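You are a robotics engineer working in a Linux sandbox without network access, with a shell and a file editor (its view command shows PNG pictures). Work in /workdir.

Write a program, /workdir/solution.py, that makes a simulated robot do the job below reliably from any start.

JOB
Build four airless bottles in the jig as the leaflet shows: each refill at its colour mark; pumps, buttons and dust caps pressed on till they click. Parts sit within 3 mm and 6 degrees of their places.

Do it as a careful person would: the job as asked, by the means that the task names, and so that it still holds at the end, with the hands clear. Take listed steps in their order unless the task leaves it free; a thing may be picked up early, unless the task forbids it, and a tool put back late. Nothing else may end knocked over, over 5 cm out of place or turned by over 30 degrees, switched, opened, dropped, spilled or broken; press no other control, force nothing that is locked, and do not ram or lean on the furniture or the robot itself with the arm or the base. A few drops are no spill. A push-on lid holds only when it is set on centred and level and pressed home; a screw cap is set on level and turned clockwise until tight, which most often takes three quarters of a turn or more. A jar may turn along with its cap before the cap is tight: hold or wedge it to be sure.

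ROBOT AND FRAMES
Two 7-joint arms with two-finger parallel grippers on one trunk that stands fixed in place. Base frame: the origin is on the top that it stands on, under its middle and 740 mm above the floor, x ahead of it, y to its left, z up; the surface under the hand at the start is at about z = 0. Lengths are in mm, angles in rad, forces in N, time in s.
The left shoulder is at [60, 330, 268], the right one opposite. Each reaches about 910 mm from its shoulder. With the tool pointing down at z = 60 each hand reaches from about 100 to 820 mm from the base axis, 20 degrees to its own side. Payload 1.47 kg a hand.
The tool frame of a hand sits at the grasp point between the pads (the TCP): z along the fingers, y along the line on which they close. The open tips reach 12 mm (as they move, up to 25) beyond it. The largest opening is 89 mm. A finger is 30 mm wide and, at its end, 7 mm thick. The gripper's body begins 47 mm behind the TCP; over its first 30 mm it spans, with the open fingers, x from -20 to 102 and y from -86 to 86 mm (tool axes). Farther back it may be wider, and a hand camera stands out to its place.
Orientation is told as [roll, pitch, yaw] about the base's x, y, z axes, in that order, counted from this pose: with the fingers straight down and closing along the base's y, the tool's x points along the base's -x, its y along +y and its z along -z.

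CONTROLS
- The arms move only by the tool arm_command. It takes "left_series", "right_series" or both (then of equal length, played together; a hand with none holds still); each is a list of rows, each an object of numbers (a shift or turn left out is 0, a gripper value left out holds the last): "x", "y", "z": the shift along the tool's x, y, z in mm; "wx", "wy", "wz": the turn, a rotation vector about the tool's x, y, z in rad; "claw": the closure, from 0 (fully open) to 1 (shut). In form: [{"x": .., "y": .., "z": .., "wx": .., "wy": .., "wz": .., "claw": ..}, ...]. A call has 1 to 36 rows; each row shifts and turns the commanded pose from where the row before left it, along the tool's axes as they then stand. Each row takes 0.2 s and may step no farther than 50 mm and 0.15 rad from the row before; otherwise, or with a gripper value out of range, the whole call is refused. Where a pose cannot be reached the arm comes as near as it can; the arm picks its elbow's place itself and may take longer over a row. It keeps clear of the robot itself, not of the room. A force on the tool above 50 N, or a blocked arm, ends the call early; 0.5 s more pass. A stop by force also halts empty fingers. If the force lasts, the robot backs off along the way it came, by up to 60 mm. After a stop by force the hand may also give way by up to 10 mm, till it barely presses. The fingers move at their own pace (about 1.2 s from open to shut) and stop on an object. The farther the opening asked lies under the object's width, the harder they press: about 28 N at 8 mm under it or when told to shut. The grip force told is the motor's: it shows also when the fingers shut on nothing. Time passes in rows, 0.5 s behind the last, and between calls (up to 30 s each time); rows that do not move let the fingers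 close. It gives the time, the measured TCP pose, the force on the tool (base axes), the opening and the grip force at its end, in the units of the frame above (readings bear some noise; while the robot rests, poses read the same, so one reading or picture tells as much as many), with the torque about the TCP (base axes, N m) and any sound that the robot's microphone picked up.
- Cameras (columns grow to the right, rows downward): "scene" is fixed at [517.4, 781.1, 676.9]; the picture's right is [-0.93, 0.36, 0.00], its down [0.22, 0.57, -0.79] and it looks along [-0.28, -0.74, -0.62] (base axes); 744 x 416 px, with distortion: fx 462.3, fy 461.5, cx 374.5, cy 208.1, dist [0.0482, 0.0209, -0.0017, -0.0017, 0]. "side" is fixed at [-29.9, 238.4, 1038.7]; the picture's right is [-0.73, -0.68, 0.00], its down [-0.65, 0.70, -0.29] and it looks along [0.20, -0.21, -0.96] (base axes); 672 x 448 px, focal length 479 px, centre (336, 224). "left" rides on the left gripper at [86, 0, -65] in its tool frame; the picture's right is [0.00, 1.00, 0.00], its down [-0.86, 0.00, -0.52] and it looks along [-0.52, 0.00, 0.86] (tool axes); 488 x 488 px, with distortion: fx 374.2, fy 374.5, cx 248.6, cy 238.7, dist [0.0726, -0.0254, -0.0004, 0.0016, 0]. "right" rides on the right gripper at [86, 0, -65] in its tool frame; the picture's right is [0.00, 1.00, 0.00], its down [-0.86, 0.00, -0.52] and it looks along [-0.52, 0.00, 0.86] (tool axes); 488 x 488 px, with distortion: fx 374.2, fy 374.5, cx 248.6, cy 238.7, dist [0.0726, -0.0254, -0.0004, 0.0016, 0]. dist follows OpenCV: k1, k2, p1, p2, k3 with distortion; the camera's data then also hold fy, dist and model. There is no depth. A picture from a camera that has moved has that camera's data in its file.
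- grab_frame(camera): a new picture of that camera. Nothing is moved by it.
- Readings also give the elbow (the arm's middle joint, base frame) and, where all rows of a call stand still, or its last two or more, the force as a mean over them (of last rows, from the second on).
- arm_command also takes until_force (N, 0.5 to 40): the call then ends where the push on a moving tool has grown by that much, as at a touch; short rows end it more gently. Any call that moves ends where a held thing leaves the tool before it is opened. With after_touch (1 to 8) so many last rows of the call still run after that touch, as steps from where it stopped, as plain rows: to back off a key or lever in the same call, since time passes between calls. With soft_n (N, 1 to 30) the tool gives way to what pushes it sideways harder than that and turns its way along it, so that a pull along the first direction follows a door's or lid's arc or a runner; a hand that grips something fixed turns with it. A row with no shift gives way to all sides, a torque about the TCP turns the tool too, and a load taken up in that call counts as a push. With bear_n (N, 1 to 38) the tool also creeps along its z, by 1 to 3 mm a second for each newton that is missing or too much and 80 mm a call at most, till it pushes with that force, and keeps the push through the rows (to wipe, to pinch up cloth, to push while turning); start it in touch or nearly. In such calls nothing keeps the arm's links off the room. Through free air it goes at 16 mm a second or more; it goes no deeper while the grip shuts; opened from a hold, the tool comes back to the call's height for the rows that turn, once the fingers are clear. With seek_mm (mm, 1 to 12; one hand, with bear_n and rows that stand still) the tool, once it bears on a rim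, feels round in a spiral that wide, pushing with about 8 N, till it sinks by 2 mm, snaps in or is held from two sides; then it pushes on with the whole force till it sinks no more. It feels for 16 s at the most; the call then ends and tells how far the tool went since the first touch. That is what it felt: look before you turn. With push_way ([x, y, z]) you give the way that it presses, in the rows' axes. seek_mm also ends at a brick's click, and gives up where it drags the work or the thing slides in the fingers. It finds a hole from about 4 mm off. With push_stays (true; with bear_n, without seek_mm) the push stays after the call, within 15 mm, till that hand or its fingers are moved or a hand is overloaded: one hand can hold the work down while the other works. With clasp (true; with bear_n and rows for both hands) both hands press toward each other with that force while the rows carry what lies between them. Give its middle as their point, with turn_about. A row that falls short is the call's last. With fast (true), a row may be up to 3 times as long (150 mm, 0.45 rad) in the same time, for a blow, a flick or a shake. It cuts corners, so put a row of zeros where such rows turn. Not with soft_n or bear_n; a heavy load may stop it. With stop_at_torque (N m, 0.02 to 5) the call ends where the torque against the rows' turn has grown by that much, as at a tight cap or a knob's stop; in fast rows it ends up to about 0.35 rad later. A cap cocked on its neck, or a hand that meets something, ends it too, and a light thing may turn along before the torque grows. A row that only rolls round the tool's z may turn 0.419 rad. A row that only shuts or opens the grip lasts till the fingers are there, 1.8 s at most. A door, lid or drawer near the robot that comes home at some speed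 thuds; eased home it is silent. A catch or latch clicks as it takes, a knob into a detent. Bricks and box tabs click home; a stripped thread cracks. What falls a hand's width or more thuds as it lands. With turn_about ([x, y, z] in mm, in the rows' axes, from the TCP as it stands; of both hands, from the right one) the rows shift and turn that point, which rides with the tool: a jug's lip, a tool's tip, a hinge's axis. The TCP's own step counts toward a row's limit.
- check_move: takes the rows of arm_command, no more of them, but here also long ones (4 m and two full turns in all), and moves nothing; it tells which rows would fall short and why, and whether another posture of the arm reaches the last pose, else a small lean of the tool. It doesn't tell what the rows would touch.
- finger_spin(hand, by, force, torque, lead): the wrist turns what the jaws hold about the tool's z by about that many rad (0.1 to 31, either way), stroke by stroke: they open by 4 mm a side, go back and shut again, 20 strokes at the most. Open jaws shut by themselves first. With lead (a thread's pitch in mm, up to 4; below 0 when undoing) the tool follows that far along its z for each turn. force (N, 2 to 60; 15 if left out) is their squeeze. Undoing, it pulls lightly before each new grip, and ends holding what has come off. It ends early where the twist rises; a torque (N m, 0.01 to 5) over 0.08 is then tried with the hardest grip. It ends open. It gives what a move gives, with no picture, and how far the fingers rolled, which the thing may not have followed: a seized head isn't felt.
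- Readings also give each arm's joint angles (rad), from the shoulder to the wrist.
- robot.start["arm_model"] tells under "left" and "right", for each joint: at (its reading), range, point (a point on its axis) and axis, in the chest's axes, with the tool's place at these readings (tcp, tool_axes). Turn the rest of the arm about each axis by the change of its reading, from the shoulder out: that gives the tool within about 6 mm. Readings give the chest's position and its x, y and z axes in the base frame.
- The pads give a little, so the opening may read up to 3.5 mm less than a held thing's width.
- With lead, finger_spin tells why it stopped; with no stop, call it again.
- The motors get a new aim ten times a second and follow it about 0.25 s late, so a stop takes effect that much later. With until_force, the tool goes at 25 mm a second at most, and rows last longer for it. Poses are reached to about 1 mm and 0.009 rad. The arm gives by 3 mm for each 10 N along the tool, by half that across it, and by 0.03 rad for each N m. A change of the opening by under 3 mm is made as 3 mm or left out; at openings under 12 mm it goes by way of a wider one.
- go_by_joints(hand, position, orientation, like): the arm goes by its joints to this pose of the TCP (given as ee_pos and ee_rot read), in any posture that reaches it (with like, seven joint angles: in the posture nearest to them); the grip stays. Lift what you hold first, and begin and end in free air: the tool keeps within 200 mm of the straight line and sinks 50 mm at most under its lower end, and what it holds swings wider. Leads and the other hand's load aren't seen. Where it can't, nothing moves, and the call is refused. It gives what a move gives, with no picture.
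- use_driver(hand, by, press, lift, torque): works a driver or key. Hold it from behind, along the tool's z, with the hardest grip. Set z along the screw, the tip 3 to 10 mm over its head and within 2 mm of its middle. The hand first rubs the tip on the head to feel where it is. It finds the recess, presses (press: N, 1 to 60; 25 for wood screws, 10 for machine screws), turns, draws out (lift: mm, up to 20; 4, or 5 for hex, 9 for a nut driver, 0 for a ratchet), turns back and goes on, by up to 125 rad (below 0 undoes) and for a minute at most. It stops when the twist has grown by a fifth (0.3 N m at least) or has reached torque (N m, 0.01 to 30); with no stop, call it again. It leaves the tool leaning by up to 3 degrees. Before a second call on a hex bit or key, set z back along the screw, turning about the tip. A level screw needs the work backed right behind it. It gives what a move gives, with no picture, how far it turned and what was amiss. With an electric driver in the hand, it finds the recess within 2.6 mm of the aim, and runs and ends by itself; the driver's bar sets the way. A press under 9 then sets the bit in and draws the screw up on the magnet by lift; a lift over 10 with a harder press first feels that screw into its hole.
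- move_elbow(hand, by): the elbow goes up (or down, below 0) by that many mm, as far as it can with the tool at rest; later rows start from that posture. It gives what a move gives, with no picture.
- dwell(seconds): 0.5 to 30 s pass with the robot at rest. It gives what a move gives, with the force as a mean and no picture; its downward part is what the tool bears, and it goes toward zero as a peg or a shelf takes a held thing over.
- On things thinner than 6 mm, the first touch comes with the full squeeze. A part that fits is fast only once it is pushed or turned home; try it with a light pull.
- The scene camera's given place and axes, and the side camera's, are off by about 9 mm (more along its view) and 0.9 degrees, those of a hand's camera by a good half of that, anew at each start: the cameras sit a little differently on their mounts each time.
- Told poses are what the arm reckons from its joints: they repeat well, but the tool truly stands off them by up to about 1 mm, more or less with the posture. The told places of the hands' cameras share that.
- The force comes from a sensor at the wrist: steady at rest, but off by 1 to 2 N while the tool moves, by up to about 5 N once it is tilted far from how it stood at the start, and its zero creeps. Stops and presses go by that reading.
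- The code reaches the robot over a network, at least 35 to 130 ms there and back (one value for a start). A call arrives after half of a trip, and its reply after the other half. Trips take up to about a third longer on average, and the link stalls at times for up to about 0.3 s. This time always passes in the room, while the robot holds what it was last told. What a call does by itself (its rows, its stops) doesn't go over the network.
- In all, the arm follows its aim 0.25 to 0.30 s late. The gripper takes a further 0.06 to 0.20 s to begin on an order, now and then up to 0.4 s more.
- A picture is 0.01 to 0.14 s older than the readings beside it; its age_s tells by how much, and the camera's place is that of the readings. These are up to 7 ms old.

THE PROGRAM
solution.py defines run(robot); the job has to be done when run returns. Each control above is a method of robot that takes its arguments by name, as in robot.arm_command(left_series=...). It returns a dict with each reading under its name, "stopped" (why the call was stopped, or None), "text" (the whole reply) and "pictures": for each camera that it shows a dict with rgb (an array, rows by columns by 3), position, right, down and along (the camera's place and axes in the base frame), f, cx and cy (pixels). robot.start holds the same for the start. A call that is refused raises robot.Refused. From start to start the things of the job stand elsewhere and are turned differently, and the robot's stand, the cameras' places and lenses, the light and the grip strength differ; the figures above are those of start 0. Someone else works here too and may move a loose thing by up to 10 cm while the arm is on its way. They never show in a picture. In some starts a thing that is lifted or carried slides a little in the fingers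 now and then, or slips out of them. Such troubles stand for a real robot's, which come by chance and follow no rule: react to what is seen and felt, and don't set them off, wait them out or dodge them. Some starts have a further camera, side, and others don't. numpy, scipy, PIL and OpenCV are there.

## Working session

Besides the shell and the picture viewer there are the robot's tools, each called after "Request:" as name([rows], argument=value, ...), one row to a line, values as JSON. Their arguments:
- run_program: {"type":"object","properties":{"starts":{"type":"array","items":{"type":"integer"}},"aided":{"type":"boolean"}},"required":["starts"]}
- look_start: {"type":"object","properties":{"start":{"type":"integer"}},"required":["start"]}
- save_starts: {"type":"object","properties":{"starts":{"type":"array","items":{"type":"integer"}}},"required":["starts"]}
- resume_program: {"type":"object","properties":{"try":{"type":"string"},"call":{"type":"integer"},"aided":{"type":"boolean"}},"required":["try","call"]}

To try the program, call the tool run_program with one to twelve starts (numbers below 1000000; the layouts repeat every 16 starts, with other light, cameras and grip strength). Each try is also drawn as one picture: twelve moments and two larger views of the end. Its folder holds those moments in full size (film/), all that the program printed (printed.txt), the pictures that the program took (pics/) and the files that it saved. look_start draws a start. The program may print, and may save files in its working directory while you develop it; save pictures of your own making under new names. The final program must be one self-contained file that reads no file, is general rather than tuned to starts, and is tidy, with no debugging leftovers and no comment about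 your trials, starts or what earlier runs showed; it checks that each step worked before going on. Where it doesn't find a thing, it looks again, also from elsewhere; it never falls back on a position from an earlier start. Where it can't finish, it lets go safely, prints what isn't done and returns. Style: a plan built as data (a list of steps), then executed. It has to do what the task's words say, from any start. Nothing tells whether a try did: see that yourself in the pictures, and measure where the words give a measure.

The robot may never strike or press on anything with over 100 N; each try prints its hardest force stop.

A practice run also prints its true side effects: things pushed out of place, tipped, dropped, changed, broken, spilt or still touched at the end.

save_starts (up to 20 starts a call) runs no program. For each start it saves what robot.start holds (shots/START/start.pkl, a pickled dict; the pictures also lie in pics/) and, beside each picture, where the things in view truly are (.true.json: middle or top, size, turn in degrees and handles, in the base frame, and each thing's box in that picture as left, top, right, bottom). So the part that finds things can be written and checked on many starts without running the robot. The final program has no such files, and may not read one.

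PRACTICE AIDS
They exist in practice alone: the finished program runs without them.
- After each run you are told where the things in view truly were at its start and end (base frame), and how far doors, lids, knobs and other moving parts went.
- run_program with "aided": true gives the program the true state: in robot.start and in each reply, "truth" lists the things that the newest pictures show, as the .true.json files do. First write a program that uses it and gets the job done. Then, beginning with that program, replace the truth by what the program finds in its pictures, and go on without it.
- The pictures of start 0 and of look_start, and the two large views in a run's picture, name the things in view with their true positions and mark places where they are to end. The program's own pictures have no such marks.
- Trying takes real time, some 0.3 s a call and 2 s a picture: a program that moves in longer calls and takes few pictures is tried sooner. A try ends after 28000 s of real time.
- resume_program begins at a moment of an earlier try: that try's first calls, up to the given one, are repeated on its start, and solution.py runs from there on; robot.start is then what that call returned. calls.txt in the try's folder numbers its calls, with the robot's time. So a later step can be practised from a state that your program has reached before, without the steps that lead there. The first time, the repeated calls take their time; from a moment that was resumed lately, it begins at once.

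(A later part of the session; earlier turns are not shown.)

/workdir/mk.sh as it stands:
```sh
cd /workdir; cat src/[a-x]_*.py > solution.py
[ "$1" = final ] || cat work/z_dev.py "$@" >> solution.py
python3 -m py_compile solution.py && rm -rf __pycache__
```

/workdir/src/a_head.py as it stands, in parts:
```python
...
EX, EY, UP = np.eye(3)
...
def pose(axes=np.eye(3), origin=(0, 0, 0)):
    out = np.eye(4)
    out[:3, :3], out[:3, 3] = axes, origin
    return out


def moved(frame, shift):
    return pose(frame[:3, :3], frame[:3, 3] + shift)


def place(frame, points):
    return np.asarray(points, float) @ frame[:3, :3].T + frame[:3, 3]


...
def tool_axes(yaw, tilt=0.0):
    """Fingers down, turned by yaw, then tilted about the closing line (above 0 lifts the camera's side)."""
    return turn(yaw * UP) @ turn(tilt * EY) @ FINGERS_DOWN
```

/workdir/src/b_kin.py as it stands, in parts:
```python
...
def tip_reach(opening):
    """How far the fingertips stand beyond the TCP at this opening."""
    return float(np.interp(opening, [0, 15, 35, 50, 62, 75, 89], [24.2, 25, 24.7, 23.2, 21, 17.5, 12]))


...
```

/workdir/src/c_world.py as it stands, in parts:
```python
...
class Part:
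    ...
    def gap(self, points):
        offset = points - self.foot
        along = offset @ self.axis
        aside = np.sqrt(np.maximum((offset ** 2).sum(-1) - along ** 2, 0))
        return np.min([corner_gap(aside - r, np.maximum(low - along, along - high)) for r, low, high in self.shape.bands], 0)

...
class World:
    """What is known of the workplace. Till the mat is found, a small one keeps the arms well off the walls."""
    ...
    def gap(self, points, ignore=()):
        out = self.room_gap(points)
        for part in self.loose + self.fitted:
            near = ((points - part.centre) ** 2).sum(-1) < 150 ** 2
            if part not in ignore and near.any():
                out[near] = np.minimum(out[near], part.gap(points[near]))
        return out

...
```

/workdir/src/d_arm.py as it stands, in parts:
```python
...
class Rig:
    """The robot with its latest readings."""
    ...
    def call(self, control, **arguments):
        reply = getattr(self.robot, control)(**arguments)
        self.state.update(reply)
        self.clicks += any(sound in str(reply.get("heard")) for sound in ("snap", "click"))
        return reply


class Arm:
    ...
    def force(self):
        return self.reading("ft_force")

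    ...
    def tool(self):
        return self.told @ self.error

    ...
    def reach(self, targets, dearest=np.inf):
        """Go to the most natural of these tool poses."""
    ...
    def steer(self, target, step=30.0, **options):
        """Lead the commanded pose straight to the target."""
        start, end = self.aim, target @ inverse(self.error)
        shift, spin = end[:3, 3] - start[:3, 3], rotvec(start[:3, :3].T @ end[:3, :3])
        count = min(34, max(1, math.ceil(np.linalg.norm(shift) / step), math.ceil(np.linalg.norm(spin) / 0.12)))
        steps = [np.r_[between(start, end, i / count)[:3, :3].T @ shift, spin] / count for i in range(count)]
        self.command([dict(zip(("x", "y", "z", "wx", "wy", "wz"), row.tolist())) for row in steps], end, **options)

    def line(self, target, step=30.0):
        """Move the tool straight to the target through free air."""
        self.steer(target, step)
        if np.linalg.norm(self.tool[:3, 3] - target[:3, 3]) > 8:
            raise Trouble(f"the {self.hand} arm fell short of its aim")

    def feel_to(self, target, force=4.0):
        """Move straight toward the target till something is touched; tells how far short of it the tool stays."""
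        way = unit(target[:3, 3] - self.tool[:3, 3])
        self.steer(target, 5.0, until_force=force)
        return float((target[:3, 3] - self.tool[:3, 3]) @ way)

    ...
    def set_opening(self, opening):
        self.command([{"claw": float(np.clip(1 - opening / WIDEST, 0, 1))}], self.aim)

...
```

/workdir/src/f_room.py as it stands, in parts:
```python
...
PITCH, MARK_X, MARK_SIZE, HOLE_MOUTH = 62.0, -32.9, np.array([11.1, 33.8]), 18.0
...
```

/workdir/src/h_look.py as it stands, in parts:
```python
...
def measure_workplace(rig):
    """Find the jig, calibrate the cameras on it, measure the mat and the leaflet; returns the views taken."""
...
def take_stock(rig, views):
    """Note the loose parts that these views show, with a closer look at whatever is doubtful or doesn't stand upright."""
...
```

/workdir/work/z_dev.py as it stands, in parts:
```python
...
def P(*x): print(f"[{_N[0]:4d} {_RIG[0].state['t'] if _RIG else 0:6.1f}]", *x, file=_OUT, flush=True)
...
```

```bash
cd /workdir && cat src/h_look.py src/i_grip.py src/j_skill.py src/k_plan.py
```

```text
# ------------------------------------------------------------------------------------ looking round

STRAIGHT_DOWN = 0.54        # the tool's tilt at which its camera looks straight down
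JIG_VIEWS = ((0, 0.1, 270), (1.0, 0.5, 200), (2.1, -0.1, 230), (3.1, 0.3, 320), (-2.1, 0.1, 190), (-1.0, -0.1, 300), (-1.6, 0.5, 260))
SURVEY_X, SURVEY_Y = (0, 160, 320), (40, 200, 360, 520, 680, 840)


def look(arm, spot, distance, tilts=(STRAIGHT_DOWN, 0.25, 0.0, -0.25), yaws=YAWS):
    """A list with a view of the spot at the first of these tilts that the arm can reach; empty if there is none."""
    for tilt in tilts:
        frames = [pose(tool_axes(yaw, tilt)) for yaw in yaws]
        try:
            arm.reach([moved(frame, spot - place(frame @ CAMERA_MOUNT, (0, 0, distance))) for frame in frames], 3.0)
        except NoWay:
            continue
        return [arm.view()]
    return []


def arms_near(rig, spot):
    return [rig.arms[hand] for hand in (HANDS if spot[1] > 0 else HANDS[::-1])]


def look_round(rig, spot, distance, count=3):
    """Slanting views of a spot from up to so many sides."""
    views = []
    for arm in arms_near(rig, spot):
        for yaw in (0, 2.1, -2.1, 3.1, 1.0, -1.0):
            if len(views) < count and all(angle(view.frame[:3, 0], turn(yaw * UP) @ -EY) > 0.7 for view in views):
                views += look(arm, spot, distance, (-0.1, 0.15), (yaw - 0.3, yaw, yaw + 0.3))
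    return views


def survey(rig, arm):
    """Views from above of this arm's side of the mat."""
    spots = [np.array([*(rig.world.mat_low + (x, y)), MAT_TOP]) for i, y in enumerate(SURVEY_Y) for x in SURVEY_X[::(-1) ** i]]
    return [view for spot in spots if arms_near(rig, spot)[0] is arm for view in look(arm, spot, 330) or look(arm, spot, 420)]


def measure_workplace(rig):
    """Find the jig, calibrate the cameras on it, measure the mat and the leaflet; returns the views taken."""
    world, views = rig.world, []
    for arm in rig.arms.values():
        arm.park()
    for spot in ((260, 120, 0), (260, -120, 0), (340, 200, 0), (180, 60, 0), (340, -200, 0), (260, 350, 0), (260, -350, 0)):
        views += look(arms_near(rig, spot)[0], spot, 450)
        if found := find_jig(views):
            break
    else:
        raise Trouble("the jig is not to be seen")
    world.jig, world.colours = found
    world.mat_low = world.jig[:2, 3] - JIG_ON_MAT
    world.mat_high = world.mat_low + MAT_SIZE
    for arm in arms_near(rig, spot):
        for yaw, tilt, distance in JIG_VIEWS:
            views += look(arm, world.jig[:3, 3], distance, (tilt,), (yaw - 0.3, yaw, yaw + 0.3))
        views += survey(rig, arm)
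    world.jig = calibrate(views, world.jig, world.colours)
    measure_mat(views, world)
    measure_leaflet(views, world)
    return views


def take_stock(rig, views):
    """Note the loose parts that these views show, with a closer look at whatever is doubtful or doesn't stand upright."""
    world = rig.world
    world.loose, rest = find_parts(views, world, world.fitted)
    doubtful = [part.centre for part in world.loose if part.score < SURE or not part.upright]
    for spot in doubtful + [lump.mean(0) + 15 * UP for lump in rest]:
        review(rig, spot, look_round(rig, spot, 200) + views_of_spot(views, spot, 2))


def review(rig, spot, views, reach=30):
    """Replace what is noted near this spot by what these views show there."""
    world = rig.world
    others = [part for part in world.loose if np.linalg.norm((part.centre - spot)[:2]) > reach]
    found, _ = find_parts(views, world, others + world.fitted, spot[:2] - reach - 25, spot[:2] + reach + 25)
    world.loose = others + found


# ------------------------------------------------------------------------------- choosing the grip

PAD_HALF_WIDTH, PAD_LENGTH = 15.0, 39.0
GRIP_FROM = {SHELL: 52, REFILL: 59, PUMP: 4, BUTTON: 4.5, CAP: 14}      # the fingers stay above this height of a part
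FREE_FALL = {REFILL: 13.0}      # a refill is let go this far above its seat, where the fingers meet the shell
ROLLS = np.array([pose(turn(roll * UP)) for roll in np.linspace(0, 2 * np.pi, 24, endpoint=False)])


@dataclass
class Move:
    """How a part gets to a goal: the tool's place in the part's frame, the way up from there, and the postures above both ends."""
    arm: Arm
    part: Part
    goal: Part
    opening: float
    at_pick: np.ndarray
    lift: np.ndarray
    above_pick: np.ndarray
    above_goal: np.ndarray


def grips(shape, pitches, anywhere):
    """Places of the tool in a part's frame at these pitches from its axis, the better ones first."""
    _, _, top = shape.bands[0]
    heights, tip, found = np.arange(0.5, top), tip_reach(2 * shape.radius), []
    lows = {GRIP_FROM[shape], max(top / 2 - 12, 2), 2} if anywhere else {GRIP_FROM[shape]}
    for (rank, pitch), low, depth in itertools.product(enumerate(pitches), lows, (10, 5, 2)):
        height = low + depth * abs(math.cos(pitch)) + PAD_HALF_WIDTH * abs(math.sin(pitch))
        axes = tool_axes(0, pitch)
        frame = pose(axes, (height if abs(pitch) < 1.6 else top - height) * UP - (tip - depth) * axes[:, 2])
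        x, _, z = place(inverse(frame), heights[:, None] * UP).T
        bearing = ((abs(x) < PAD_HALF_WIDTH) & (z < tip) & (z > tip - PAD_LENGTH)).sum()
        if bearing >= 6 and (pitch or depth == 10):
            found.append((rank + 25 / bearing + 1.5 / depth, frame))
    return [frame for _, frame in sorted(found, key=lambda option: option[0])]


def best_approach(arm, frames, load, ways, near=None):
    """Of these tool poses, the best that the arm can come to in a straight line: (cost, index, way, posture at its start) or None."""
    room, options = arm.world.room_for(frames, load), []
    costs = 6 / (2 + np.clip(room, 0, 12)) + frames[:, 2, 2]
    for i in sorted(np.flatnonzero(room > 0), key=lambda i: costs[i] + 0.3 * arm.random.uniform())[:40]:
        for way in ways(frames[i]):
            if found := arm.approach(frames[i], way, load, near=near):
                options.append((costs[i] + found[0], i, way, found[1]))
                break
        if len(options) == 8:
            break
    return min(options, key=lambda option: option[0], default=None)


def plan_move(rig, part, goals, choices):
    """The best way to bring the part to one of the goals with one of these grips, or None."""
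    width, rise = 2 * part.shape.radius, CRUISE + 10 - min(part.foot[2], part.at(part.shape.height)[2]) + part.shape.radius * (not part.upright)

    def ways_up(frame):
        return [rise * UP] + ([rise * unit(UP - frame[:3, 2]) / unit(UP - frame[:3, 2])[2]] if -0.97 < frame[2, 2] < 0 else [])

    for grip, spare in itertools.product(choices, (18, 9)):
        picks, drops = part.frame @ ROLLS @ grip, np.concatenate([goal.frame @ ROLLS @ grip for goal in goals])
        closed_room = rig.world.room_for(picks, gripper_balls(width), [part])
        picks, load = picks[closed_room > 0], gripper_balls(width + spare)
        if not len(picks) or rig.world.room_for(drops, load).max() <= 0:
            continue
        moves = []
        for arm in rig.arms.values():
            pick = best_approach(arm, picks, load, ways_up)
            drop = pick and best_approach(arm, drops, load, lambda frame: [CRUISE * UP], pick[3])
            if drop:
                goal = goals[drop[1] // len(ROLLS)]
                cost = pick[0] + drop[0] + 0.7 * (abs(arm.other.posture - arm.other.rest).max() > 0.1)
                moves.append((cost, Move(arm, part, goal, width + spare, inverse(part.frame) @ picks[pick[1]], *pick[2:], drop[3])))
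        if moves:
            return min(moves, key=lambda option: option[0])[1]
    return None


def open_spots(world, part):
    """A few places on the mat with room all round, the roomiest and nearest first."""
    cells = floor_cells(world, world.mat_low + 45, world.mat_high - 60)[::8, ::8].reshape(-1, 3) + MAT_TOP * UP
    others = [other.gap(cells + 10 * UP) for other in world.loose if other is not part]
    room = np.min(others + [box_gap(cells + 10 * UP, *box) for box in world.boxes()], 0)
    merit = np.minimum(room, 90) - 0.08 * np.linalg.norm(cells - part.centre, axis=1) - 0.1 * abs(np.linalg.norm(cells, axis=1) - 400)
    spots = []
    for i in np.argsort(-merit):
        if room[i] > part.shape.radius + 25 and len(spots) < 5 and all(np.linalg.norm(cells[i] - spot) > 70 for spot in spots):
            spots.append(cells[i])
    return spots


def plan_seating(rig, part, seat):
    goal = Part(part.shape, seat.at(FREE_FALL.get(part.shape, 0)), UP)
    return plan_move(rig, part, [goal], grips(part.shape, (0, 0.2, -0.2, 0.4, -0.4, 0.6), False))


def plan_standing_up(rig, part):
    goals = [Part(part.shape, spot, UP) for spot in open_spots(rig.world, part)]
    return goals and plan_move(rig, part, goals, grips(part.shape, (0.8, 0.95, 0.65, 1.05, 0.4, 0, -0.4, -0.7), True))


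def plan_laying_down(rig, part):
    radius = part.shape.radius
    goals = [part_at(part.shape, spot + radius * UP, turn(yaw * UP) @ EX) for spot in open_spots(rig.world, part)[:2] for yaw in YAWS[::2]]
    return goals and plan_move(rig, part, goals, grips(part.shape, (1.57, 1.25, 1.9, 2.2, 2.45, 0.9, -1.25, -1.9, -2.3, -0.9), True))


# --------------------------------------------------------------------------------- handling a part

SQUEEZE = 9.0           # how far under a part's width the fingers are told to close
HOVER = 22.0            # the gap between a part and its bottle while both are measured
HARDEST_PUSH = 42.0
ENTRY = {SHELL: 20, REFILL: 70, PUMP: 10, BUTTON: 7, CAP: 28}       # how far above its seat a part first meets what it goes into or over
CLICKS = (PUMP, BUTTON, CAP)


def seat_of(world, shape, hole):
    return Part(shape, place(world.jig, (0, SLOTS[hole], shape.seat)), UP, world.colours[hole] if shape is REFILL else None)


def confirm(arm, part, views):
    """Measure a loose part anew in these views."""
    world = arm.world
    seen = refit_at_rest(part, views, world, (3, 1.5, 1), world.loose + world.fitted)
    if seen.score < LIKELY or np.linalg.norm(seen.centre - part.centre) > 5:
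        raise Trouble(f"the {part.shape.name} is not where it was seen")
    part.foot, part.axis = seen.foot, seen.axis


def check_hold(arm):
    if abs(arm.opening - 2 * arm.held.shape.radius) > 3.5:
        raise Trouble(f"the {arm.held.shape.name} is not in the fingers")


def pick(move):
    arm, part = move.arm, move.part
    arm.go(move.above_pick)
    arm.set_opening(move.opening)
    views = [arm.view()]
    confirm(arm, part, views)
    arm.line(moved(part.frame @ move.at_pick, 45 * unit(move.lift)))
    confirm(arm, part, views + [arm.view()])
    target = part.frame @ move.at_pick
    if arm.feel_to(target) > 2.5:
        raise Trouble(f"the fingers met something on their way to the {part.shape.name}")
    arm.set_opening(2 * part.shape.radius - SQUEEZE)
    held = part.carried(inverse(arm.tool))
    held.axis = unit(held.axis * [1, 0, 1])
    arm.held = part_at(part.shape, held.centre * [1, 0, 1], held.axis)
    arm.world.loose.remove(part)
    check_hold(arm)
    arm.line(moved(arm.tool, move.lift), 20)
    check_hold(arm)


def measure_hold(arm, seat=None):
    """Look how the part lies in the fingers; returns how far the bottle with this seat stands off its place in the same view."""
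    check_hold(arm)
    view, expected, plan = arm.view(), arm.held, outline_plan(arm.held.shape, 2.5)
    points, tangents, weights = bottle_edges(arm.world, seat, view) if seat else (np.empty((0, 3)), np.empty((0, 3)), np.empty(0))
    weights = weights * view.shows(view.project(points))
    view.clear[:] = 1

    def held(values):
        return part_at(expected.shape, expected.centre + values[:3], turn(values[3:6] / 100) @ expected.axis)

    def outline(view, values):
        part = held(values).carried(view.tool)
        return joined([visible_edges(part, view, plan, []), (points + values[6:], tangents, weights * ~part.hides(points, view.eye))])

    values = fit_edges([view], outline, np.zeros(9), (2, 0.4, 2, 0.3, 3, 0.3, 1, 1, 0.3), (2.5, 1.5, 1, 0.7, 0.5))
    arm.held = held(values)
    arm.held.score = edge_match([view], outline, values)
    return values[6:]


def bottle_edges(world, seat, view):
    """The edges of what a part is to go into or onto."""
    below = [part for part in world.fitted if np.linalg.norm((part.foot - seat.foot)[:2]) < 10]
    if below:
        return joined([visible_edges(part, view, outline_plan(part.shape, 2.5), [p for p in world.fitted if p is not part]) for part in below[-2:]])
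    points, tangents = joined([circle(seat.at(-seat.shape.seat), UP, HOLE_MOUTH, 40), (place(world.jig, JIG_EDGES[0]), JIG_EDGES[1] @ world.jig[:3, :3].T)])
    covered = np.any([part.hides(points, view.eye) for part in world.fitted], 0)
    return points, tangents, 1.0 * (np.linalg.norm(points - seat.foot, axis=1) < 75) * ~covered


def tool_for(arm, goal):
    """The tool's pose, nearest to its present one, that puts the held part at the goal."""
    tool = arm.tool
    axes = swing(tool[:3, :3] @ arm.held.axis, goal.axis) @ tool[:3, :3]
    return pose(axes, goal.foot - axes @ arm.held.foot)


def aim(arm, seat):
    """Bring the held part over its seat, measuring both; returns the seat as the hand's camera has it."""
    aimed = seat
    for _ in range(4):
        hover = moved(tool_for(arm, aimed), (ENTRY[seat.shape] + HOVER) * UP)
        arm.line(hover, 15)
        aimed = seat.carried(pose(origin=measure_hold(arm, seat)))
        after = moved(tool_for(arm, aimed), (ENTRY[seat.shape] + HOVER) * UP)
        if np.linalg.norm(after[:3, 3] - hover[:3, 3]) < 1.5 and angle(after[:3, 2], hover[:3, 2]) < 0.03:
            return aimed
    raise Trouble(f"the {seat.shape.name} doesn't keep still in the fingers")


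def push(arm, home, force):
    """Push straight down through this tool pose in small steps till it clicks, or till the force or the travel is used up."""
    clicks, lead = arm.rig.clicks, moved(home, (arm.tool[2, 3] - home[2, 3]) * UP)
    for _ in range(40):
        offset = arm.tool[:3, 3] - home[:3, 3]
        if arm.rig.clicks > clicks or arm.force[2] > force or offset[2] < -4:
            break
        lead = moved(lead, -0.4 * offset * [1, 1, 0] - 1.5 * UP)
        arm.steer(lead)
    arm.steer(moved(home, (arm.tool[2, 3] - home[2, 3]) * UP), 6)


def let_go(arm, opening, rise):
    arm.set_opening(opening)
    arm.held = None
    arm.line(moved(arm.tool, rise * UP), 20)


def insert(move, seat):
    """Put the held part on its seat and press it home."""
    arm, shape, clicks = move.arm, seat.shape, move.arm.rig.clicks
    arm.go(move.above_goal)
    home = tool_for(arm, aim(arm, seat))
    target = moved(home, FREE_FALL.get(shape, -1.0) * UP)
    arm.line(moved(home, (ENTRY[shape] + 4) * UP), 10)
    for width in (0, 0, 2, 4, 0):
        if width:
            arm.seek(width)
        if arm.feel_to(target, 5) < 3.5:
            break
    else:
        raise Trouble(f"the {shape.name} doesn't go in")
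    if shape in CLICKS and arm.rig.clicks == clicks:
        push(arm, home, HARDEST_PUSH)
    let_go(arm, move.opening, 60)


def set_down(move):
    arm = move.arm
    arm.go(move.above_goal)
    measure_hold(arm)
    target = tool_for(arm, move.goal)
    arm.line(moved(target, 12 * UP), 20)
    if arm.feel_to(moved(target, -3 * UP), 3) > 6:
        raise Trouble(f"something is in the way of the {move.part.shape.name}")
    part = arm.held.carried(arm.tool)
    let_go(arm, move.opening, CRUISE)
    review(arm.rig, part.centre, [arm.view()] + look_round(arm.rig, part.centre, 200, 2))


def press_with_fingertips(arm, seat):
    arm.set_opening({SHELL: 20, PUMP: 9}.get(seat.shape, 0))
    top = seat.at(seat.shape.bands[1][2] if seat.shape is PUMP else seat.shape.height)
    arm.reach([pose(tool_axes(yaw), top + (tip_reach(arm.opening) + 45) * UP) for yaw in YAWS])
    home = moved(arm.tool, -45 * UP)
    arm.feel_to(home)
    push(arm, home, HARDEST_PUSH if seat.shape in CLICKS else 12)
    arm.line(moved(home, 50 * UP))


def come_free(arm):
    """After a mishap: let go unless the part is still held, and rise."""
    if arm.held is not None and abs(arm.opening - 2 * arm.held.shape.radius) > 3.5:
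        arm.set_opening(2 * arm.held.shape.radius + 12)
        arm.held = None
    if arm.tool[2, 3] < 200:
        arm.steer(moved(arm.tool, min(200 - arm.tool[2, 3], 100) * UP), 20, until_force=15)


# ---------------------------------------------------------------------------------------- the plan

def choose_move(rig, seat):
    """The next move toward filling this seat, and whether it ends there."""
    parts = [part for part in rig.world.loose if part.shape is seat.shape and part.colour == seat.colour]
    if not parts:
        raise Trouble(f"no {seat.shape.name} is to be seen")
    parts.sort(key=lambda part: (not part.upright, np.linalg.norm(part.centre - seat.centre)))
    for part in parts:
        if move := plan_seating(rig, part, seat):
            return move, True
    for planner, part in itertools.product((plan_standing_up, plan_laying_down), parts):
        if move := planner(rig, part):
            return move, False
    raise Trouble(f"no {seat.shape.name} can be reached")


def fit_part(rig, shape, hole):
    seat = seat_of(rig.world, shape, hole)
    for _ in range(4):
        move, final = choose_move(rig, seat)
        pick(move)
        if final:
            break
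        set_down(move)
    clicks = rig.clicks
    insert(move, seat)
    rig.world.fitted.append(seat)
    move.arm.view()
    if shape in CLICKS and rig.clicks == clicks:
        press_with_fingertips(move.arm, seat)


def recover(rig):
    for arm in rig.arms.values():
        come_free(arm)
    take_stock(rig, [view for arm in rig.arms.values() for view in survey(rig, arm)])


def run(robot):
    rig = Rig(robot, World())
    take_stock(rig, measure_workplace(rig))
    for shape in SHAPES:
        for hole in range(4):
            for attempt in range(2):
                try:
                    fit_part(rig, shape, hole)
                    break
                except Trouble:
                    if any(arm.held for arm in rig.arms.values()):
                        for arm in rig.arms.values():
                            come_free(arm)
                        if any(arm.held for arm in rig.arms.values()):
                            raise
                    recover(rig)
            else:
                return
    for arm in rig.arms.values():
        arm.park()
```

```bash
cd /workdir && cat work/z_dev.py work/env.py work/sum.sh work/t_rims.py work/t_hold.py work/v2.py
```

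```text
# ---- development logging (not part of the final program)
import pickle, time, traceback, sys
_LOG, _OUT, _N, _RIG = [], open('out.txt', 'w'), [0], []
np.set_printoptions(suppress=True, precision=2, linewidth=200)
def P(*x): print(f"[{_N[0]:4d} {_RIG[0].state['t'] if _RIG else 0:6.1f}]", *x, file=_OUT, flush=True)
def _pk(p): return None if p is None else (SHAPES.index(p.shape), p.foot.copy(), p.axis.copy(), p.colour, p.score)
def _d(x):
    if isinstance(x, Part): return f"{x.shape.name}{x.centre.round(1)}{'' if x.axis[2] > .9999 else x.axis.round(3)}{x.colour or ''}({x.score:.2f})"
    if isinstance(x, Arm): return x.hand
    if isinstance(x, Move): return f"Move({x.arm.hand} {_d(x.part)} -> {_d(x.goal)} pitch {np.degrees(np.arccos(-x.at_pick[2, 2])):.0f} open {x.opening} toolz {(x.part.frame @ x.at_pick)[:3, 2]})"
    if isinstance(x, Shape): return x.name
    if isinstance(x, (list, tuple)): return '[' + ' '.join(_d(y) for y in x if not isinstance(y, View)) + ']'
    if isinstance(x, np.ndarray) and x.size < 8: return str(x.round(2))
    if isinstance(x, (bool, int, str, np.bool_)) or x is None: return str(x)
    if isinstance(x, float): return f'{x:.2f}'
    return ''
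_call = Rig.call
def _logged(self, control, **a):
    if not _RIG: _RIG.append(self)
    try: r = _call(self, control, **a); _N[0] += 1
    except self.robot.Refused as e:
        P('REFUSED', control, e, {h: x.posture for h, x in self.arms.items()}, a.get('hand'), np.array(a.get('like', 0)), np.array(a.get('position', 0))); raise
    h = a.get('hand') or a.get('camera') or ('left' if 'left_series' in a else 'right')
    if control == 'grab_frame' and h in self.arms:
        W = self.world; stack = [f.name for f in traceback.extract_stack() if not f.name.startswith(('_', '<'))]
        _LOG.append(dict(n=_N[0], hand=h, stack=stack[-6:], state={k: v for k, v in self.state.items() if k not in ('pictures', 'text')},
            cam={k: v for k, v in r['pictures'][h].items() if k != 'rgb'}, held=_pk(self.arms[h].held), loose=[_pk(p) for p in W.loose], fitted=[_pk(p) for p in W.fitted]))
    elif control != 'go_by_joints' or r['stopped']:
        arm = self.arms[h]; rows = a.get(h + '_series', [])
        P('      .', h[0], len(rows), {k: v for k, v in a.items() if k in ('until_force', 'bear_n', 'seek_mm')} or '', arm.tool[:3, 3].round(1), 'F', arm.reading('ft_force').round(1), 'w', arm.opening, r.get('heard', ''), (r['stopped'] or '')[:110],
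          ' '.join(l for l in r['text'].split('\n') if not l.startswith(('left_', 'right', 't:', 'chest', 'left j', 'stopped', 'taken', 'heard')))[:200])
    return r
Rig.call = _logged
_DEPTH = [0]
def _trace(name):
    f = globals()[name]
    def _g(*a, **k):
        t = time.process_time(); P(' ' * _DEPTH[0] + '>', name, *[_d(x) for x in a]); _DEPTH[0] += 1
        try: r = f(*a, **k)
        except Exception as e:
            _DEPTH[0] -= 1; P(' ' * _DEPTH[0] + '!', name, type(e).__name__, e); raise
        _DEPTH[0] -= 1
        extra = ''
        if name == 'measure_hold': extra = _d(a[0].held)
        if name == 'confirm': extra = _d(a[1])
        if name in ('take_stock',): extra = '\n' + '\n'.join('        ' + _d(p) for p in sorted(a[0].world.loose, key=lambda p: SHAPES.index(p.shape)))
        P(' ' * _DEPTH[0] + '<', name, _d(r), extra, f'{time.process_time() - t:.1f}s'); return r
    globals()[name] = _g
for _name in 'measure_workplace take_stock review find_parts choose_move pick confirm measure_hold aim insert push set_down press_with_fingertips fit_part check_seat recover final_check find_again which_end'.split():
    if _name in globals(): _trace(_name)
_run = run
def run(robot):
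    try: _run(robot)
    except Exception: P(traceback.format_exc()); print(traceback.format_exc()[-300:])
    R = _RIG[0]; W = R.world
    pickle.dump((_LOG, (W.mat_low, W.mat_high, W.jig, W.leaflet, W.colours), {h: (a.mount, a.slack) for h, a in R.arms.items()}), open('log.pkl', 'wb'))
import sys,glob,pickle,time,json
for f in sorted(glob.glob('/workdir/src/[a-x]_*.py')): exec(compile(open(f).read(),f,'exec'))
np.set_printoptions(suppress=True,precision=2,linewidth=170)
class FakeRobot:
    def __init__(s,r): s.start=r
def views_of(L,W=None):
    rig=Rig(FakeRobot(L[0][2]),W); V=[]
    for tag,h,r,p in L:
        rig.state=dict(r); v=View(p,rig.arms[h]); v.tag=tag; v.read=r; V.append(v)
    return rig.arms,V
def load(s):
    lo,L=pickle.load(open(sorted(glob.glob(f'/workdir/runs/00[5-7]_start{s}/log.pkl'))[-1],'rb'))
    return (lo,)+views_of(L)
def truth(s):
    T={}
    for f in glob.glob(f'/workdir/shots/{s%16}/pics/*.true.json'):
        for t in json.load(open(f))['things']: T[(t['name'],tuple(t['centre']))]=t
    return list(T.values())
def montage(ims,cols,path='/workdir/work/m.png'):
    H=max(i.shape[0] for i in ims); W=max(i.shape[1] for i in ims); rows=(len(ims)+cols-1)//cols
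    M=np.zeros((rows*H,cols*W,3),np.uint8)
    for k,i in enumerate(ims): M[k//cols*H:k//cols*H+i.shape[0],k%cols*W:k%cols*W+i.shape[1]]=i
    cv2.imwrite(path,M[:,:,::-1])
STARTS=[s for s in range(16) if glob.glob(f'/workdir/runs/00[5-7]_start{s}/log.pkl')]
def setup(s):
    import os
    lo,arms,V=load(s); c=f'/workdir/work/cache{s}.pkl'
    if os.path.exists(c):
        d,m,order=pickle.load(open(c,'rb')); W=World(*d)
        for h in m: arms[h].mount,arms[h].slack=m[h]
        for v in V: v.follow_calibration()
    else:
        J,order=find_jig(V); W=World(lo,lo+MAT_SIZE,calibrate(V,J,order)); measure_mat(V,W); print(s,'leaflet',measure_leaflet(V,W),W.leaflet[:3,3]-W.jig[:3,3],rotvec(W.leaflet[:3,:3]),W.mat_low-W.jig[:2,3],W.mat_high-W.jig[:2,3])
        pickle.dump(((W.mat_low,W.mat_high,W.jig,W.leaflet),{h:(a.mount,a.slack) for h,a in arms.items()},order),open(c,'wb'))
    return W,arms,V
def crop(v,parts,c,half=45,size=240,draw=True,gamma=0.7):
    px=v.project(np.array(c,float)); h=half*v.focal[0]/np.linalg.norm(v.eye-c); k=size/(2*h)
    M=np.array([[k,0,size/2-k*px[0]],[0,k,size/2-k*px[1]]]); im=cv2.warpAffine((255*(v.rgb/255.)**gamma).astype(np.uint8),M,(size,size),flags=cv2.INTER_CUBIC)
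    for p,col in zip(parts if draw else [],[(255,0,0),(0,255,255),(255,255,0),(255,0,255)]*9):
        pts,t,w=visible_edges(p,v,outline_plan(p.shape,3),[])
        for q in v.project(pts[w>.15])@M[:,:2].T+M[:,2]: cv2.circle(im,(int(round(q[0])),int(round(q[1]))),0,col,1)
    return im
def unpk(p): return None if p is None else Part(SHAPES[p[0]],*p[1:])
def run_views(d,pick=lambda l:True):
    """views of a logged run, with the run's calibration"""
    d=d if d.startswith('/') else sorted(glob.glob(f'/workdir/runs/{d}*'))[-1]
    L,w,m=pickle.load(open(d+'/log.pkl','rb')); W=World(*w); rig=Rig(FakeRobot(L[0]['state']),W); V=[]
    for h in m: rig.arms[h].mount,rig.arms[h].slack=m[h]
    files=[f for f in sorted(glob.glob(d+'/pics/*.png'),key=lambda f:int(f.split('/')[-1].split('_')[0])) if not f.split('/')[-1].startswith('000')]
    for l,f in zip(L,files):
        if not pick(l): continue
        rig.state=dict(l['state']); v=View(dict(l['cam'],rgb=cv2.imread(f)[:,:,::-1]),rig.arms[l['hand']]); v.log=l; v.n=l['n']; v.file=f; V.append(v)
    return W,rig,V
def restore(W,rig,v):
    l=v.log; rig.state=dict(l['state']); W.loose=[unpk(p) for p in l['loose']]; W.fitted=[unpk(p) for p in l['fitted']]; v.arm.held=unpk(l['held'])
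# short summary of runs: troubles, odd parts, seeks
for d in "$@"; do for r in runs/$d*; do echo "== $r $(tail -1 $r/calls.txt)"; grep -E '^\[[^]]*\] +! (pick|insert|choose_move|set_down|take_stock|aim_x|measure_workplace|press)|seek_mm|> press|> set_down|> recover|Error' $r/out.txt | sed 's/stopped in row.*//; s/  */ /g' | cut -c1-190; done; done
exec(open('/workdir/work/env.py').read())
acc={s:0 for s in SHAPES}; cnt={s:0 for s in SHAPES}
def grid(s):
    return np.meshgrid(np.arange(0.1,20,.2),np.arange(s.height+5,-5,-.2) if s.height<50 else np.r_[np.arange(s.height+4,s.height-20,-.2),np.arange(12,-5,-.2)])
for d in sys.argv[1:]:
    W,rig,V=run_views(d); parts=[unpk(p) for p in next(v for v in V if 'pick' in v.log['stack']).log['loose']]
    for p in parts:
        if not p.upright: continue
        vs=[v for v in V if v.log['held'] is None and np.linalg.norm(v.eye-p.centre)<300 and v.shows(v.project(p.balls()[:,:3])).all() and (not v.log['loose'] or min(np.linalg.norm(q[1]-p.foot) for q in v.log['loose'])<5)]
        if len(vs)<3: continue
        p=refit_at_rest(p,vs,W,(2,1.2,.8),parts); s=p.shape
        if p.score<.45: continue
        R,H=grid(s); n=0
        for v in vs:
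            if np.linalg.norm(v.eye-p.centre)>260: continue
            g=np.hypot(*[np.linalg.norm(cv2.Sobel(v.shades,cv2.CV_32F,*o),axis=-1) for o in((1,0),(0,1))])/8/v.level; g=(g/(cv2.dilate(g,np.ones((7,7)))+.02))**2
            for a in np.linspace(0,6.283,24,endpoint=False):
                P=p.foot+R[...,None]*[np.cos(a),np.sin(a),0]+H[...,None]*UP; px=v.project(P)
                ok=v.shows(px)&~p.hides(P+1.2*unit(v.eye-P),v.eye)
                acc[s]=acc[s]+ok*v.sample(g,px); cnt[s]=cnt[s]+ok
ims=[]
for s in SHAPES:
    R,H=grid(s); m=acc[s]/(cnt[s]+.15*cnt[s].max())
    pk=(m==ndimage.maximum_filter(m,9))&(m>.55*m.max()); print(s.name,cnt[s].max()//24,[(round(r,1),round(h,1),round(x,2)) for r,h,x in zip(R[pk].tolist(),H[pk].tolist(),m[pk].tolist())])
    ims.append(cv2.resize(cv2.applyColorMap((255*m/m.max()).astype(np.uint8),cv2.COLORMAP_TURBO)[...,::-1],None,fx=2.5,fy=2.5))
montage(ims,5)
import re,sys,numpy as np
for d in sys.argv[1:]:
    txt=open(d+'/out.txt').read()
    for blk in txt.split('> fit_part')[1:]:
        name=blk.split('\n')[0].strip(); ms=re.findall(r'< measure_hold \[([^\]]*)\] [a-z ]*\[([^\]]*)\](\[[^\]]*\])',blk)
        snap=re.findall(r'\[([^\]\[]*)\] F \[([^\]]*)\] w [\d.]+ snap',blk)
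        tcp=re.findall(r'\. [lr] \d+ (?:\{[^}]*\})? ?\[([^\]]*)\] F \[[^\]]*\] w ([\d.]+)',blk)
        conf=re.findall(r'< confirm None [a-z ]*\[([^\]]*)\]',blk)
        i=next((i for i,t in enumerate(tcp) if float(t[1])<36),None)
        if i is None or not ms: continue
        f=lambda s:np.array(s.split(),float)
        exp=f(tcp[i][0])-f(conf[-1]); mid={'s':53,'r':60,'p':108,'b':127.5,'d':124.5}[name[0]]
        j=max(k for k,t in enumerate(tcp) if float(t[1])<36 and float(t[1])>15)
        print(f'{name:11s} expect z {exp[2]:.1f} off {np.hypot(*exp[:2]):.1f} seen',f(ms[-1][1]),ms[-1][2],'contact %.1f'%((f(snap[0][0]) if snap else f(tcp[j][0]))[2]-mid),'F',snap[0][1] if snap else '')
exec(open('/workdir/work/env.py').read())
# usage: run n n n : hover pictures with the fit
W,rig,V=run_views(sys.argv[1],lambda l:str(l['n']) in sys.argv[2:])
ims=[]
def dots(im,px,col):
    for q in px: cv2.circle(im,(int(q[0]*8),int(q[1]*8)),8,col,-1,cv2.LINE_AA,3)
for v in V:
    restore(W,rig,v); a=v.arm; h=a.held; a.view=lambda v=v:v
    seat=seat_of(W,h.shape,len(W.fitted)%4); sh=measure_hold(a,seat); p=a.held.carried(v.tool)
    c=p.at(-2); half,size=36,500
    px=v.project(c); k=size/(2*half*v.focal[0]/np.linalg.norm(v.eye-c)); im=crop(v,[],c,half,size)
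    pts,t,w=visible_edges(p,v,outline_plan(p.shape,3),[]); dots(im,(v.project(pts[w>.15])-px)*k+size/2,(255,0,0))
    pts,t,w=bottle_edges(W,seat,v); w=w*~p.hides(pts,v.eye); dots(im,(v.project(pts[w>.15]+sh)-px)*k+size/2,(0,255,255))
    ims.append(im); print(v.n,sh,a.held.centre,a.held.axis,a.held.score)
montage(ims,3)
```

View /workdir/start0/pics/000_scene.png

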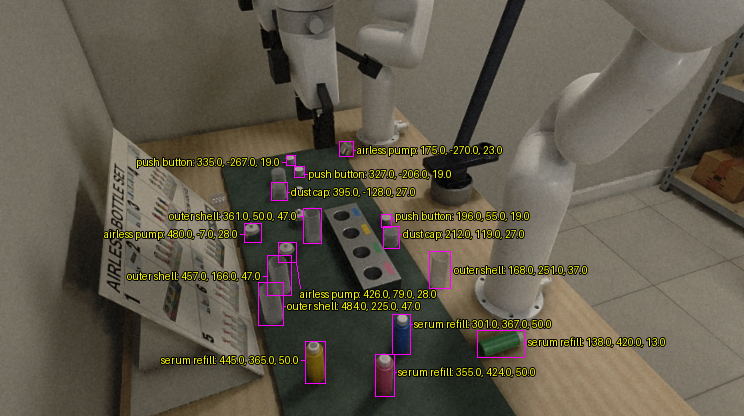

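```bash
cd /workdir && ls runs/020_start9 runs/020_start9/film | head -40; grep REFUSED runs/020_start2/out.txt | cut -c1-700 | head -8; bash work/sum.sh 020; tail -40 runs/020_start9/out.txt | cut -c1-220
```

```text
runs/020_start9:
calls.txt
film
film.png
log.pkl
out.txt
pics
printed.txt
solution.py

runs/020_start9/film:
00_0s.png
01_25s.png
02_44s.png
03_68s.png
04_92s.png
05_130s.png
06_165s.png
07_195s.png
08_245s.png
09_303s.png
10_355s.png
11_434s.png
[ 222  291.8] REFUSED go_by_joints it found no way there; nothing moved {'left': array([ 1.25, -0.6 , -0.23,  2.62,  1.89, -0.44,  1.46]), 'right': array([ 0.  , -0.61, -0.15,  1.86, -0.09,  1.88, -2.24])} left [ 1.55 -0.86 -0.48  2.77  2.76 -1.19  1.63] [162.76 263.64 188.93]
[ 223  293.3] REFUSED go_by_joints it found no way there; nothing moved {'left': array([ 1.38, -0.72, -0.35,  2.69,  2.34, -0.81,  1.52]), 'right': array([ 0.  , -0.61, -0.15,  1.86, -0.09,  1.88, -2.24])} left [ 1.55 -0.86 -0.48  2.77  2.76 -1.19  1.63] [162.76 263.64 188.93]
[ 224  294.3] REFUSED go_by_joints it found no way there; nothing moved {'left': array([ 1.42, -0.77, -0.39,  2.73,  2.57, -0.98,  1.54]), 'right': array([ 0.  , -0.61, -0.15,  1.86, -0.09,  1.88, -2.24])} left [ 1.55 -0.86 -0.48  2.77  2.76 -1.19  1.63] [162.76 263.64 188.93]
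[ 225  295.3] REFUSED go_by_joints it found no way there; nothing moved {'left': array([ 1.44, -0.8 , -0.41,  2.75,  2.68, -1.08,  1.55]), 'right': array([ 0.  , -0.61, -0.15,  1.86, -0.09,  1.88, -2.24])} left [ 1.55 -0.86 -0.48  2.77  2.76 -1.19  1.63] [162.76 263.64 188.93]
[ 226  296.2] REFUSED go_by_joints it found no way there; nothing moved {'left': array([ 1.44, -0.8 , -0.43,  2.76,  2.74, -1.12,  1.54]), 'right': array([ 0.  , -0.61, -0.15,  1.86, -0.09,  1.88, -2.24])} left [ 1.55 -0.86 -0.48  2.77  2.76 -1.19  1.63] [162.76 263.64 188.93]
[ 279  374.1] REFUSED go_by_joints it found no way there; nothing moved {'left': array([ 1.03, -0.78, -0.36,  2.5 ,  1.68, -0.14, -1.95]), 'right': array([-0.  , -0.61, -0.15,  1.86, -0.08,  1.88, -2.24])} left [ 1.55 -0.86 -0.48  2.77  2.76 -1.19 -1.77] [162.39 263.69 188.93]
[ 280  375.5] REFUSED go_by_joints it found no way there; nothing moved {'left': array([ 1.32, -0.82, -0.44,  2.62,  2.26, -0.68, -1.91]), 'right': array([-0.  , -0.61, -0.15,  1.86, -0.08,  1.88, -2.24])} left [ 1.55 -0.86 -0.48  2.77  2.76 -1.19 -1.77] [162.39 263.69 188.93]
[ 281  376.6] REFUSED go_by_joints it found no way there; nothing moved {'left': array([ 1.44, -0.84, -0.45,  2.7 ,  2.51, -0.94, -1.84]), 'right': array([-0.  , -0.61, -0.15,  1.86, -0.08,  1.88, -2.24])} left [ 1.55 -0.86 -0.48  2.77  2.76 -1.19 -1.77] [162.39 263.69 188.93]
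== runs/020_start0 138 202.8 s grab_frame
[ 138 202.7] ! find_parts TypeError cannot unpack non-iterable numpy.float64 object
[ 138 202.7] ! review TypeError cannot unpack non-iterable numpy.float64 object
[ 138 202.7] ! take_stock TypeError cannot unpack non-iterable numpy.float64 object
TypeError: cannot unpack non-iterable numpy.float64 object
== runs/020_start2 331 440.9 s grab_frame
[ 226 296.2] ! pick NoWay the left arm's move was refused: it found no way there; nothing moved
[ 226 296.2] > recover 
[ 283 378.5] ! pick NoWay the left arm's move was refused: it found no way there; nothing moved
[ 283 378.5] > recover 
== runs/020_start5 370 547.6 s grab_frame
[ 237 342.3] ! choose_move Trouble no refill can be reached
[ 237 342.3] > recover 
[ 303 439.9] ! choose_move Trouble no refill can be reached
[ 303 439.9] > recover 
== runs/020_start9 301 434.2 s arm_command
[ 188 266.9] > set_down Move(right shell[131.5 231.9 16.1][0.98 0.19 0. ](0.41) -> shell[409.1 60. 47. ](0.00) pitch 60 open 50.4 toolz [-0.45 -0.32 -0.84])
[ 296 412.4] . l 3 {'bear_n': 8, 'seek_mm': 2} [289.5 212.2 173.6] F [-0.1 -1.6 7.5] w 25.7 the left tool went since the first touch: [-0.7, 1.6, -0.4]
[ 298 430.5] . l 3 {'bear_n': 8, 'seek_mm': 4} [288.7 213.4 172.4] F [ 0.1 -1.2 8. ] w 25.7 the left tool went since the first touch: [-0.5, 0.3, -1.1]
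[ 300 432.5] ! insert Trouble the refill doesn't go in
[ 288  387.9]       . l 1  [421.9 438.   93.6] F [ 0.5 -0.2  0.2] w 25.7   
[ 289  389.4]       . l 5  [422.2 437.3 189.1] F [ 0.4  0.1 -0.8] w 25.7   
[ 289  389.4]  < pick None  0.1s
[ 289  389.4]  > insert Move(left refill[421.7 437.7  50. ]pink(0.69) -> refill[289.  212.4  73. ](0.00) pitch 0 open 44 toolz [ 0.  0. -1.]) refill[289.  212.4  60. ]pink(0.00)
[ 290  391.0]   > aim left refill[289.  212.4  60. ]pink(0.00)
[ 291  392.0]       . l 2  [288.9 212.3 195.9] F [0.6 0.2 0. ] w 25.7   
[ 291  392.0]    > measure_hold left refill[289.  212.4  60. ]pink(0.00)
[ 292  392.0]    < measure_hold [ 0.02 -0.47 -0.02] refill[-0.5  0.1 43.9][ 0. -0. -1.](0.62) 0.1s
[ 292  392.0]   < aim refill[289.  211.9  60. ]pink(0.00)  0.1s
[ 293  393.1]       . l 2  [288.5 211.5 178. ] F [ 0.6  0.2 -0.3] w 25.7   
[ 294  394.2]       . l 13 {'until_force': 5} [289.7 211.2 174.1] F [ 0.7 -0.1  0.6] w 25.7  stopped in row 3 (left hand): the force on the tool changed by as much as was asked; the commanded pose now li 
[ 295  395.2]       . l 12 {'until_force': 5} [289.3 211.3 174.2] F [0.1 0.3 1.1] w 25.7  stopped in row 2 (left hand): the force on the tool changed by as much as was asked; the commanded pose now li 
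[ 296  412.4]       . l 3 {'bear_n': 8, 'seek_mm': 2} [289.5 212.2 173.6] F [-0.1 -1.6  7.5] w 25.7   the left tool went since the first touch: [-0.7, 1.6, -0.4]
[ 297  413.3]       . l 12 {'until_force': 5} [289.3 212.7 173.6] F [0.2 0.1 1.1] w 25.7  stopped in row 2 (left hand): the force on the tool changed by as much as was asked; the commanded pose now li 
[ 298  430.5]       . l 3 {'bear_n': 8, 'seek_mm': 4} [288.7 213.4 172.4] F [ 0.1 -1.2  8. ] w 25.7   the left tool went since the first touch: [-0.5, 0.3, -1.1]
[ 299  431.5]       . l 12 {'until_force': 5} [288.5 214.3 172.6] F [ 0.4 -0.4  0.7] w 25.7  stopped in row 2 (left hand): the force on the tool changed by as much as was asked; the commanded pose now li 
[ 300  432.5]       . l 12 {'until_force': 5} [288.  214.8 172.5] F [ 0.7 -0.2  0.8] w 25.7  stopped in row 2 (left hand): the force on the tool changed by as much as was asked; the commanded pose now li 
[ 300  432.5]  ! insert Trouble the refill doesn't go in
[ 300  432.5] ! fit_part Trouble the refill doesn't go in
[ 301  434.2]       . l 2 {'until_force': 15} [287.6 214.9 199.8] F [0.9 0.2 0. ] w 25.7   
[ 301  434.2] Traceback (most recent call last):
  File "solution.py", line 1664, in run
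    try: _run(robot)
         ~~~~^^^^^^^
  File "solution.py", line 1597, in run
    fit_part(rig, shape, hole)
    ~~~~~~~~^^^^^^^^^^^^^^^^^^
  File "solution.py", line 1650, in _g
    try: r = f(*a, **k)
             ~^^^^^^^^^
  File "solution.py", line 1577, in fit_part
    insert(move, seat)
    ~~~~~~^^^^^^^^^^^^
  File "solution.py", line 1650, in _g
    try: r = f(*a, **k)
             ~^^^^^^^^^
  File "solution.py", line 1513, in insert
    raise Trouble(f"the {shape.name} doesn't go in")
<run_path>.Trouble: the refill doesn't go in
```

```bash
cd /workdir && cat > work/x2.py <<'E'

def _touch(arm, spot, yaw=0.0):
    tip = tip_reach(arm.opening)
    arm.reach([pose(tool_axes(yaw), np.array([*spot[:2], 160.]))])
    arm.line(pose(tool_axes(yaw), spot + (tip + 6) * UP))
    f0 = arm.force[2]
    arm.feel_to(pose(tool_axes(yaw), spot + (tip - 6) * UP), 3)
    out = []
    for i in range(4):
        arm.steer(moved(arm.aim @ arm.error, -1.0 * UP)); arm.rig.call('dwell', seconds=0.5)
        out.append((arm.tool[2, 3], arm.force[2] - f0))
    P('TOUCH', arm.hand, spot, arm.opening, np.array(out).ravel())
    arm.line(pose(tool_axes(yaw), np.array([*spot[:2], 160.])))

def _run(robot):
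    rig = Rig(robot, World()); W = rig.world
    take_stock(rig, measure_workplace(rig))
    for arm in rig.arms.values():
        arm.set_opening(0)
        for yaw in (0.5, -1.0):
            try:
                _touch(arm, place(W.jig, (MARK_X, 0, 0)), yaw)
                for x in (-75, 62):
                    spots = [place(W.jig, (x, y, -26)) for y in (0, 30, -30, 60, -60, 90, -90)]
                    s = max(spots, key=lambda s: min(p.gap(s[None] + 10 * UP)[0] for p in W.loose))
                    if min(p.gap(s[None] + 10 * UP)[0] for p in W.loose) > 45: _touch(arm, s, yaw)
            except NoWay as e: P(e)
E
bash mk.sh work/x2.py
```

```text
(no output)
```

Request:
run_program(starts=[1])

```text
start 1: the program ran to its end; ended at 448 s after 306 calls; force stops 1, the hardest at 50 N; side effects: none; picture: runs/021_start1/film.png
truly, at the start (base frame, mm): outer shell middle [164.0, 224.0, 37.0], turned 137.0 degrees; serum refill middle [382.0, 229.0, 50.0], turned 14.0 degrees; outer shell middle [370.0, -178.0, 47.0], turned -26.0 degrees; serum refill middle [238.0, 230.0, 50.0], turned 159.0 degrees; outer shell middle [390.0, -81.0, 47.0], turned -91.0 degrees; serum refill middle [431.0, 203.0, 50.0], turned -144.0 degrees; outer shell middle [414.0, 142.0, 47.0], turned -18.0 degrees; serum refill middle [330.0, 241.0, 50.0], turned -96.0 degrees; airless pump middle [206.0, -39.0, 28.0], turned -164.0 degrees; push button middle [207.0, -269.0, 19.0], turned 104.0 degrees; dust cap middle [196.0, -473.0, 27.0], turned -114.0 degrees; airless pump middle [391.0, 58.0, 28.0], turned 77.0 degrees; push button middle [371.0, -473.0, 19.0], turned -151.0 degrees; dust cap middle [492.0, -472.0, 27.0], turned 173.0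 degrees; airless pump middle [428.0, -129.0, 28.0], turned 79.0 degrees; push button middle [495.0, -340.0, 19.0], turned 60.0 degrees
truly, at the end (base frame, mm): outer shell middle [164.0, 224.0, 37.0], turned 137.0 degrees; serum refill middle [382.0, 229.0, 50.0], turned 14.0 degrees; outer shell middle [370.0, -178.0, 47.0], turned -26.0 degrees; serum refill middle [238.0, 230.0, 50.0], turned 159.0 degrees; outer shell middle [390.0, -81.0, 47.0], turned -91.0 degrees; serum refill middle [431.0, 203.0, 50.0], turned -144.0 degrees; outer shell middle [414.0, 142.0, 47.0], turned -18.0 degrees; serum refill middle [330.0, 241.0, 50.0], turned -96.0 degrees; airless pump middle [206.0, -39.0, 28.0], turned -164.0 degrees; push button middle [207.0, -269.0, 19.0], turned 104.0 degrees; dust cap middle [196.0, -473.0, 27.0], turned -114.0 degrees; airless pump middle [391.0, 58.0, 28.0], turned 77.0 degrees; push button middle [371.0, -473.0, 19.0], turned -151.0 degrees; dust cap middle [492.0, -472.0, 27.0], turned 173.0 degrees; airless pump middle [428.0, -129.0, 28.0], turned 79.0 degrees; push button middle [495.0, -340.0, 19.0], turned 60.0 degrees
```

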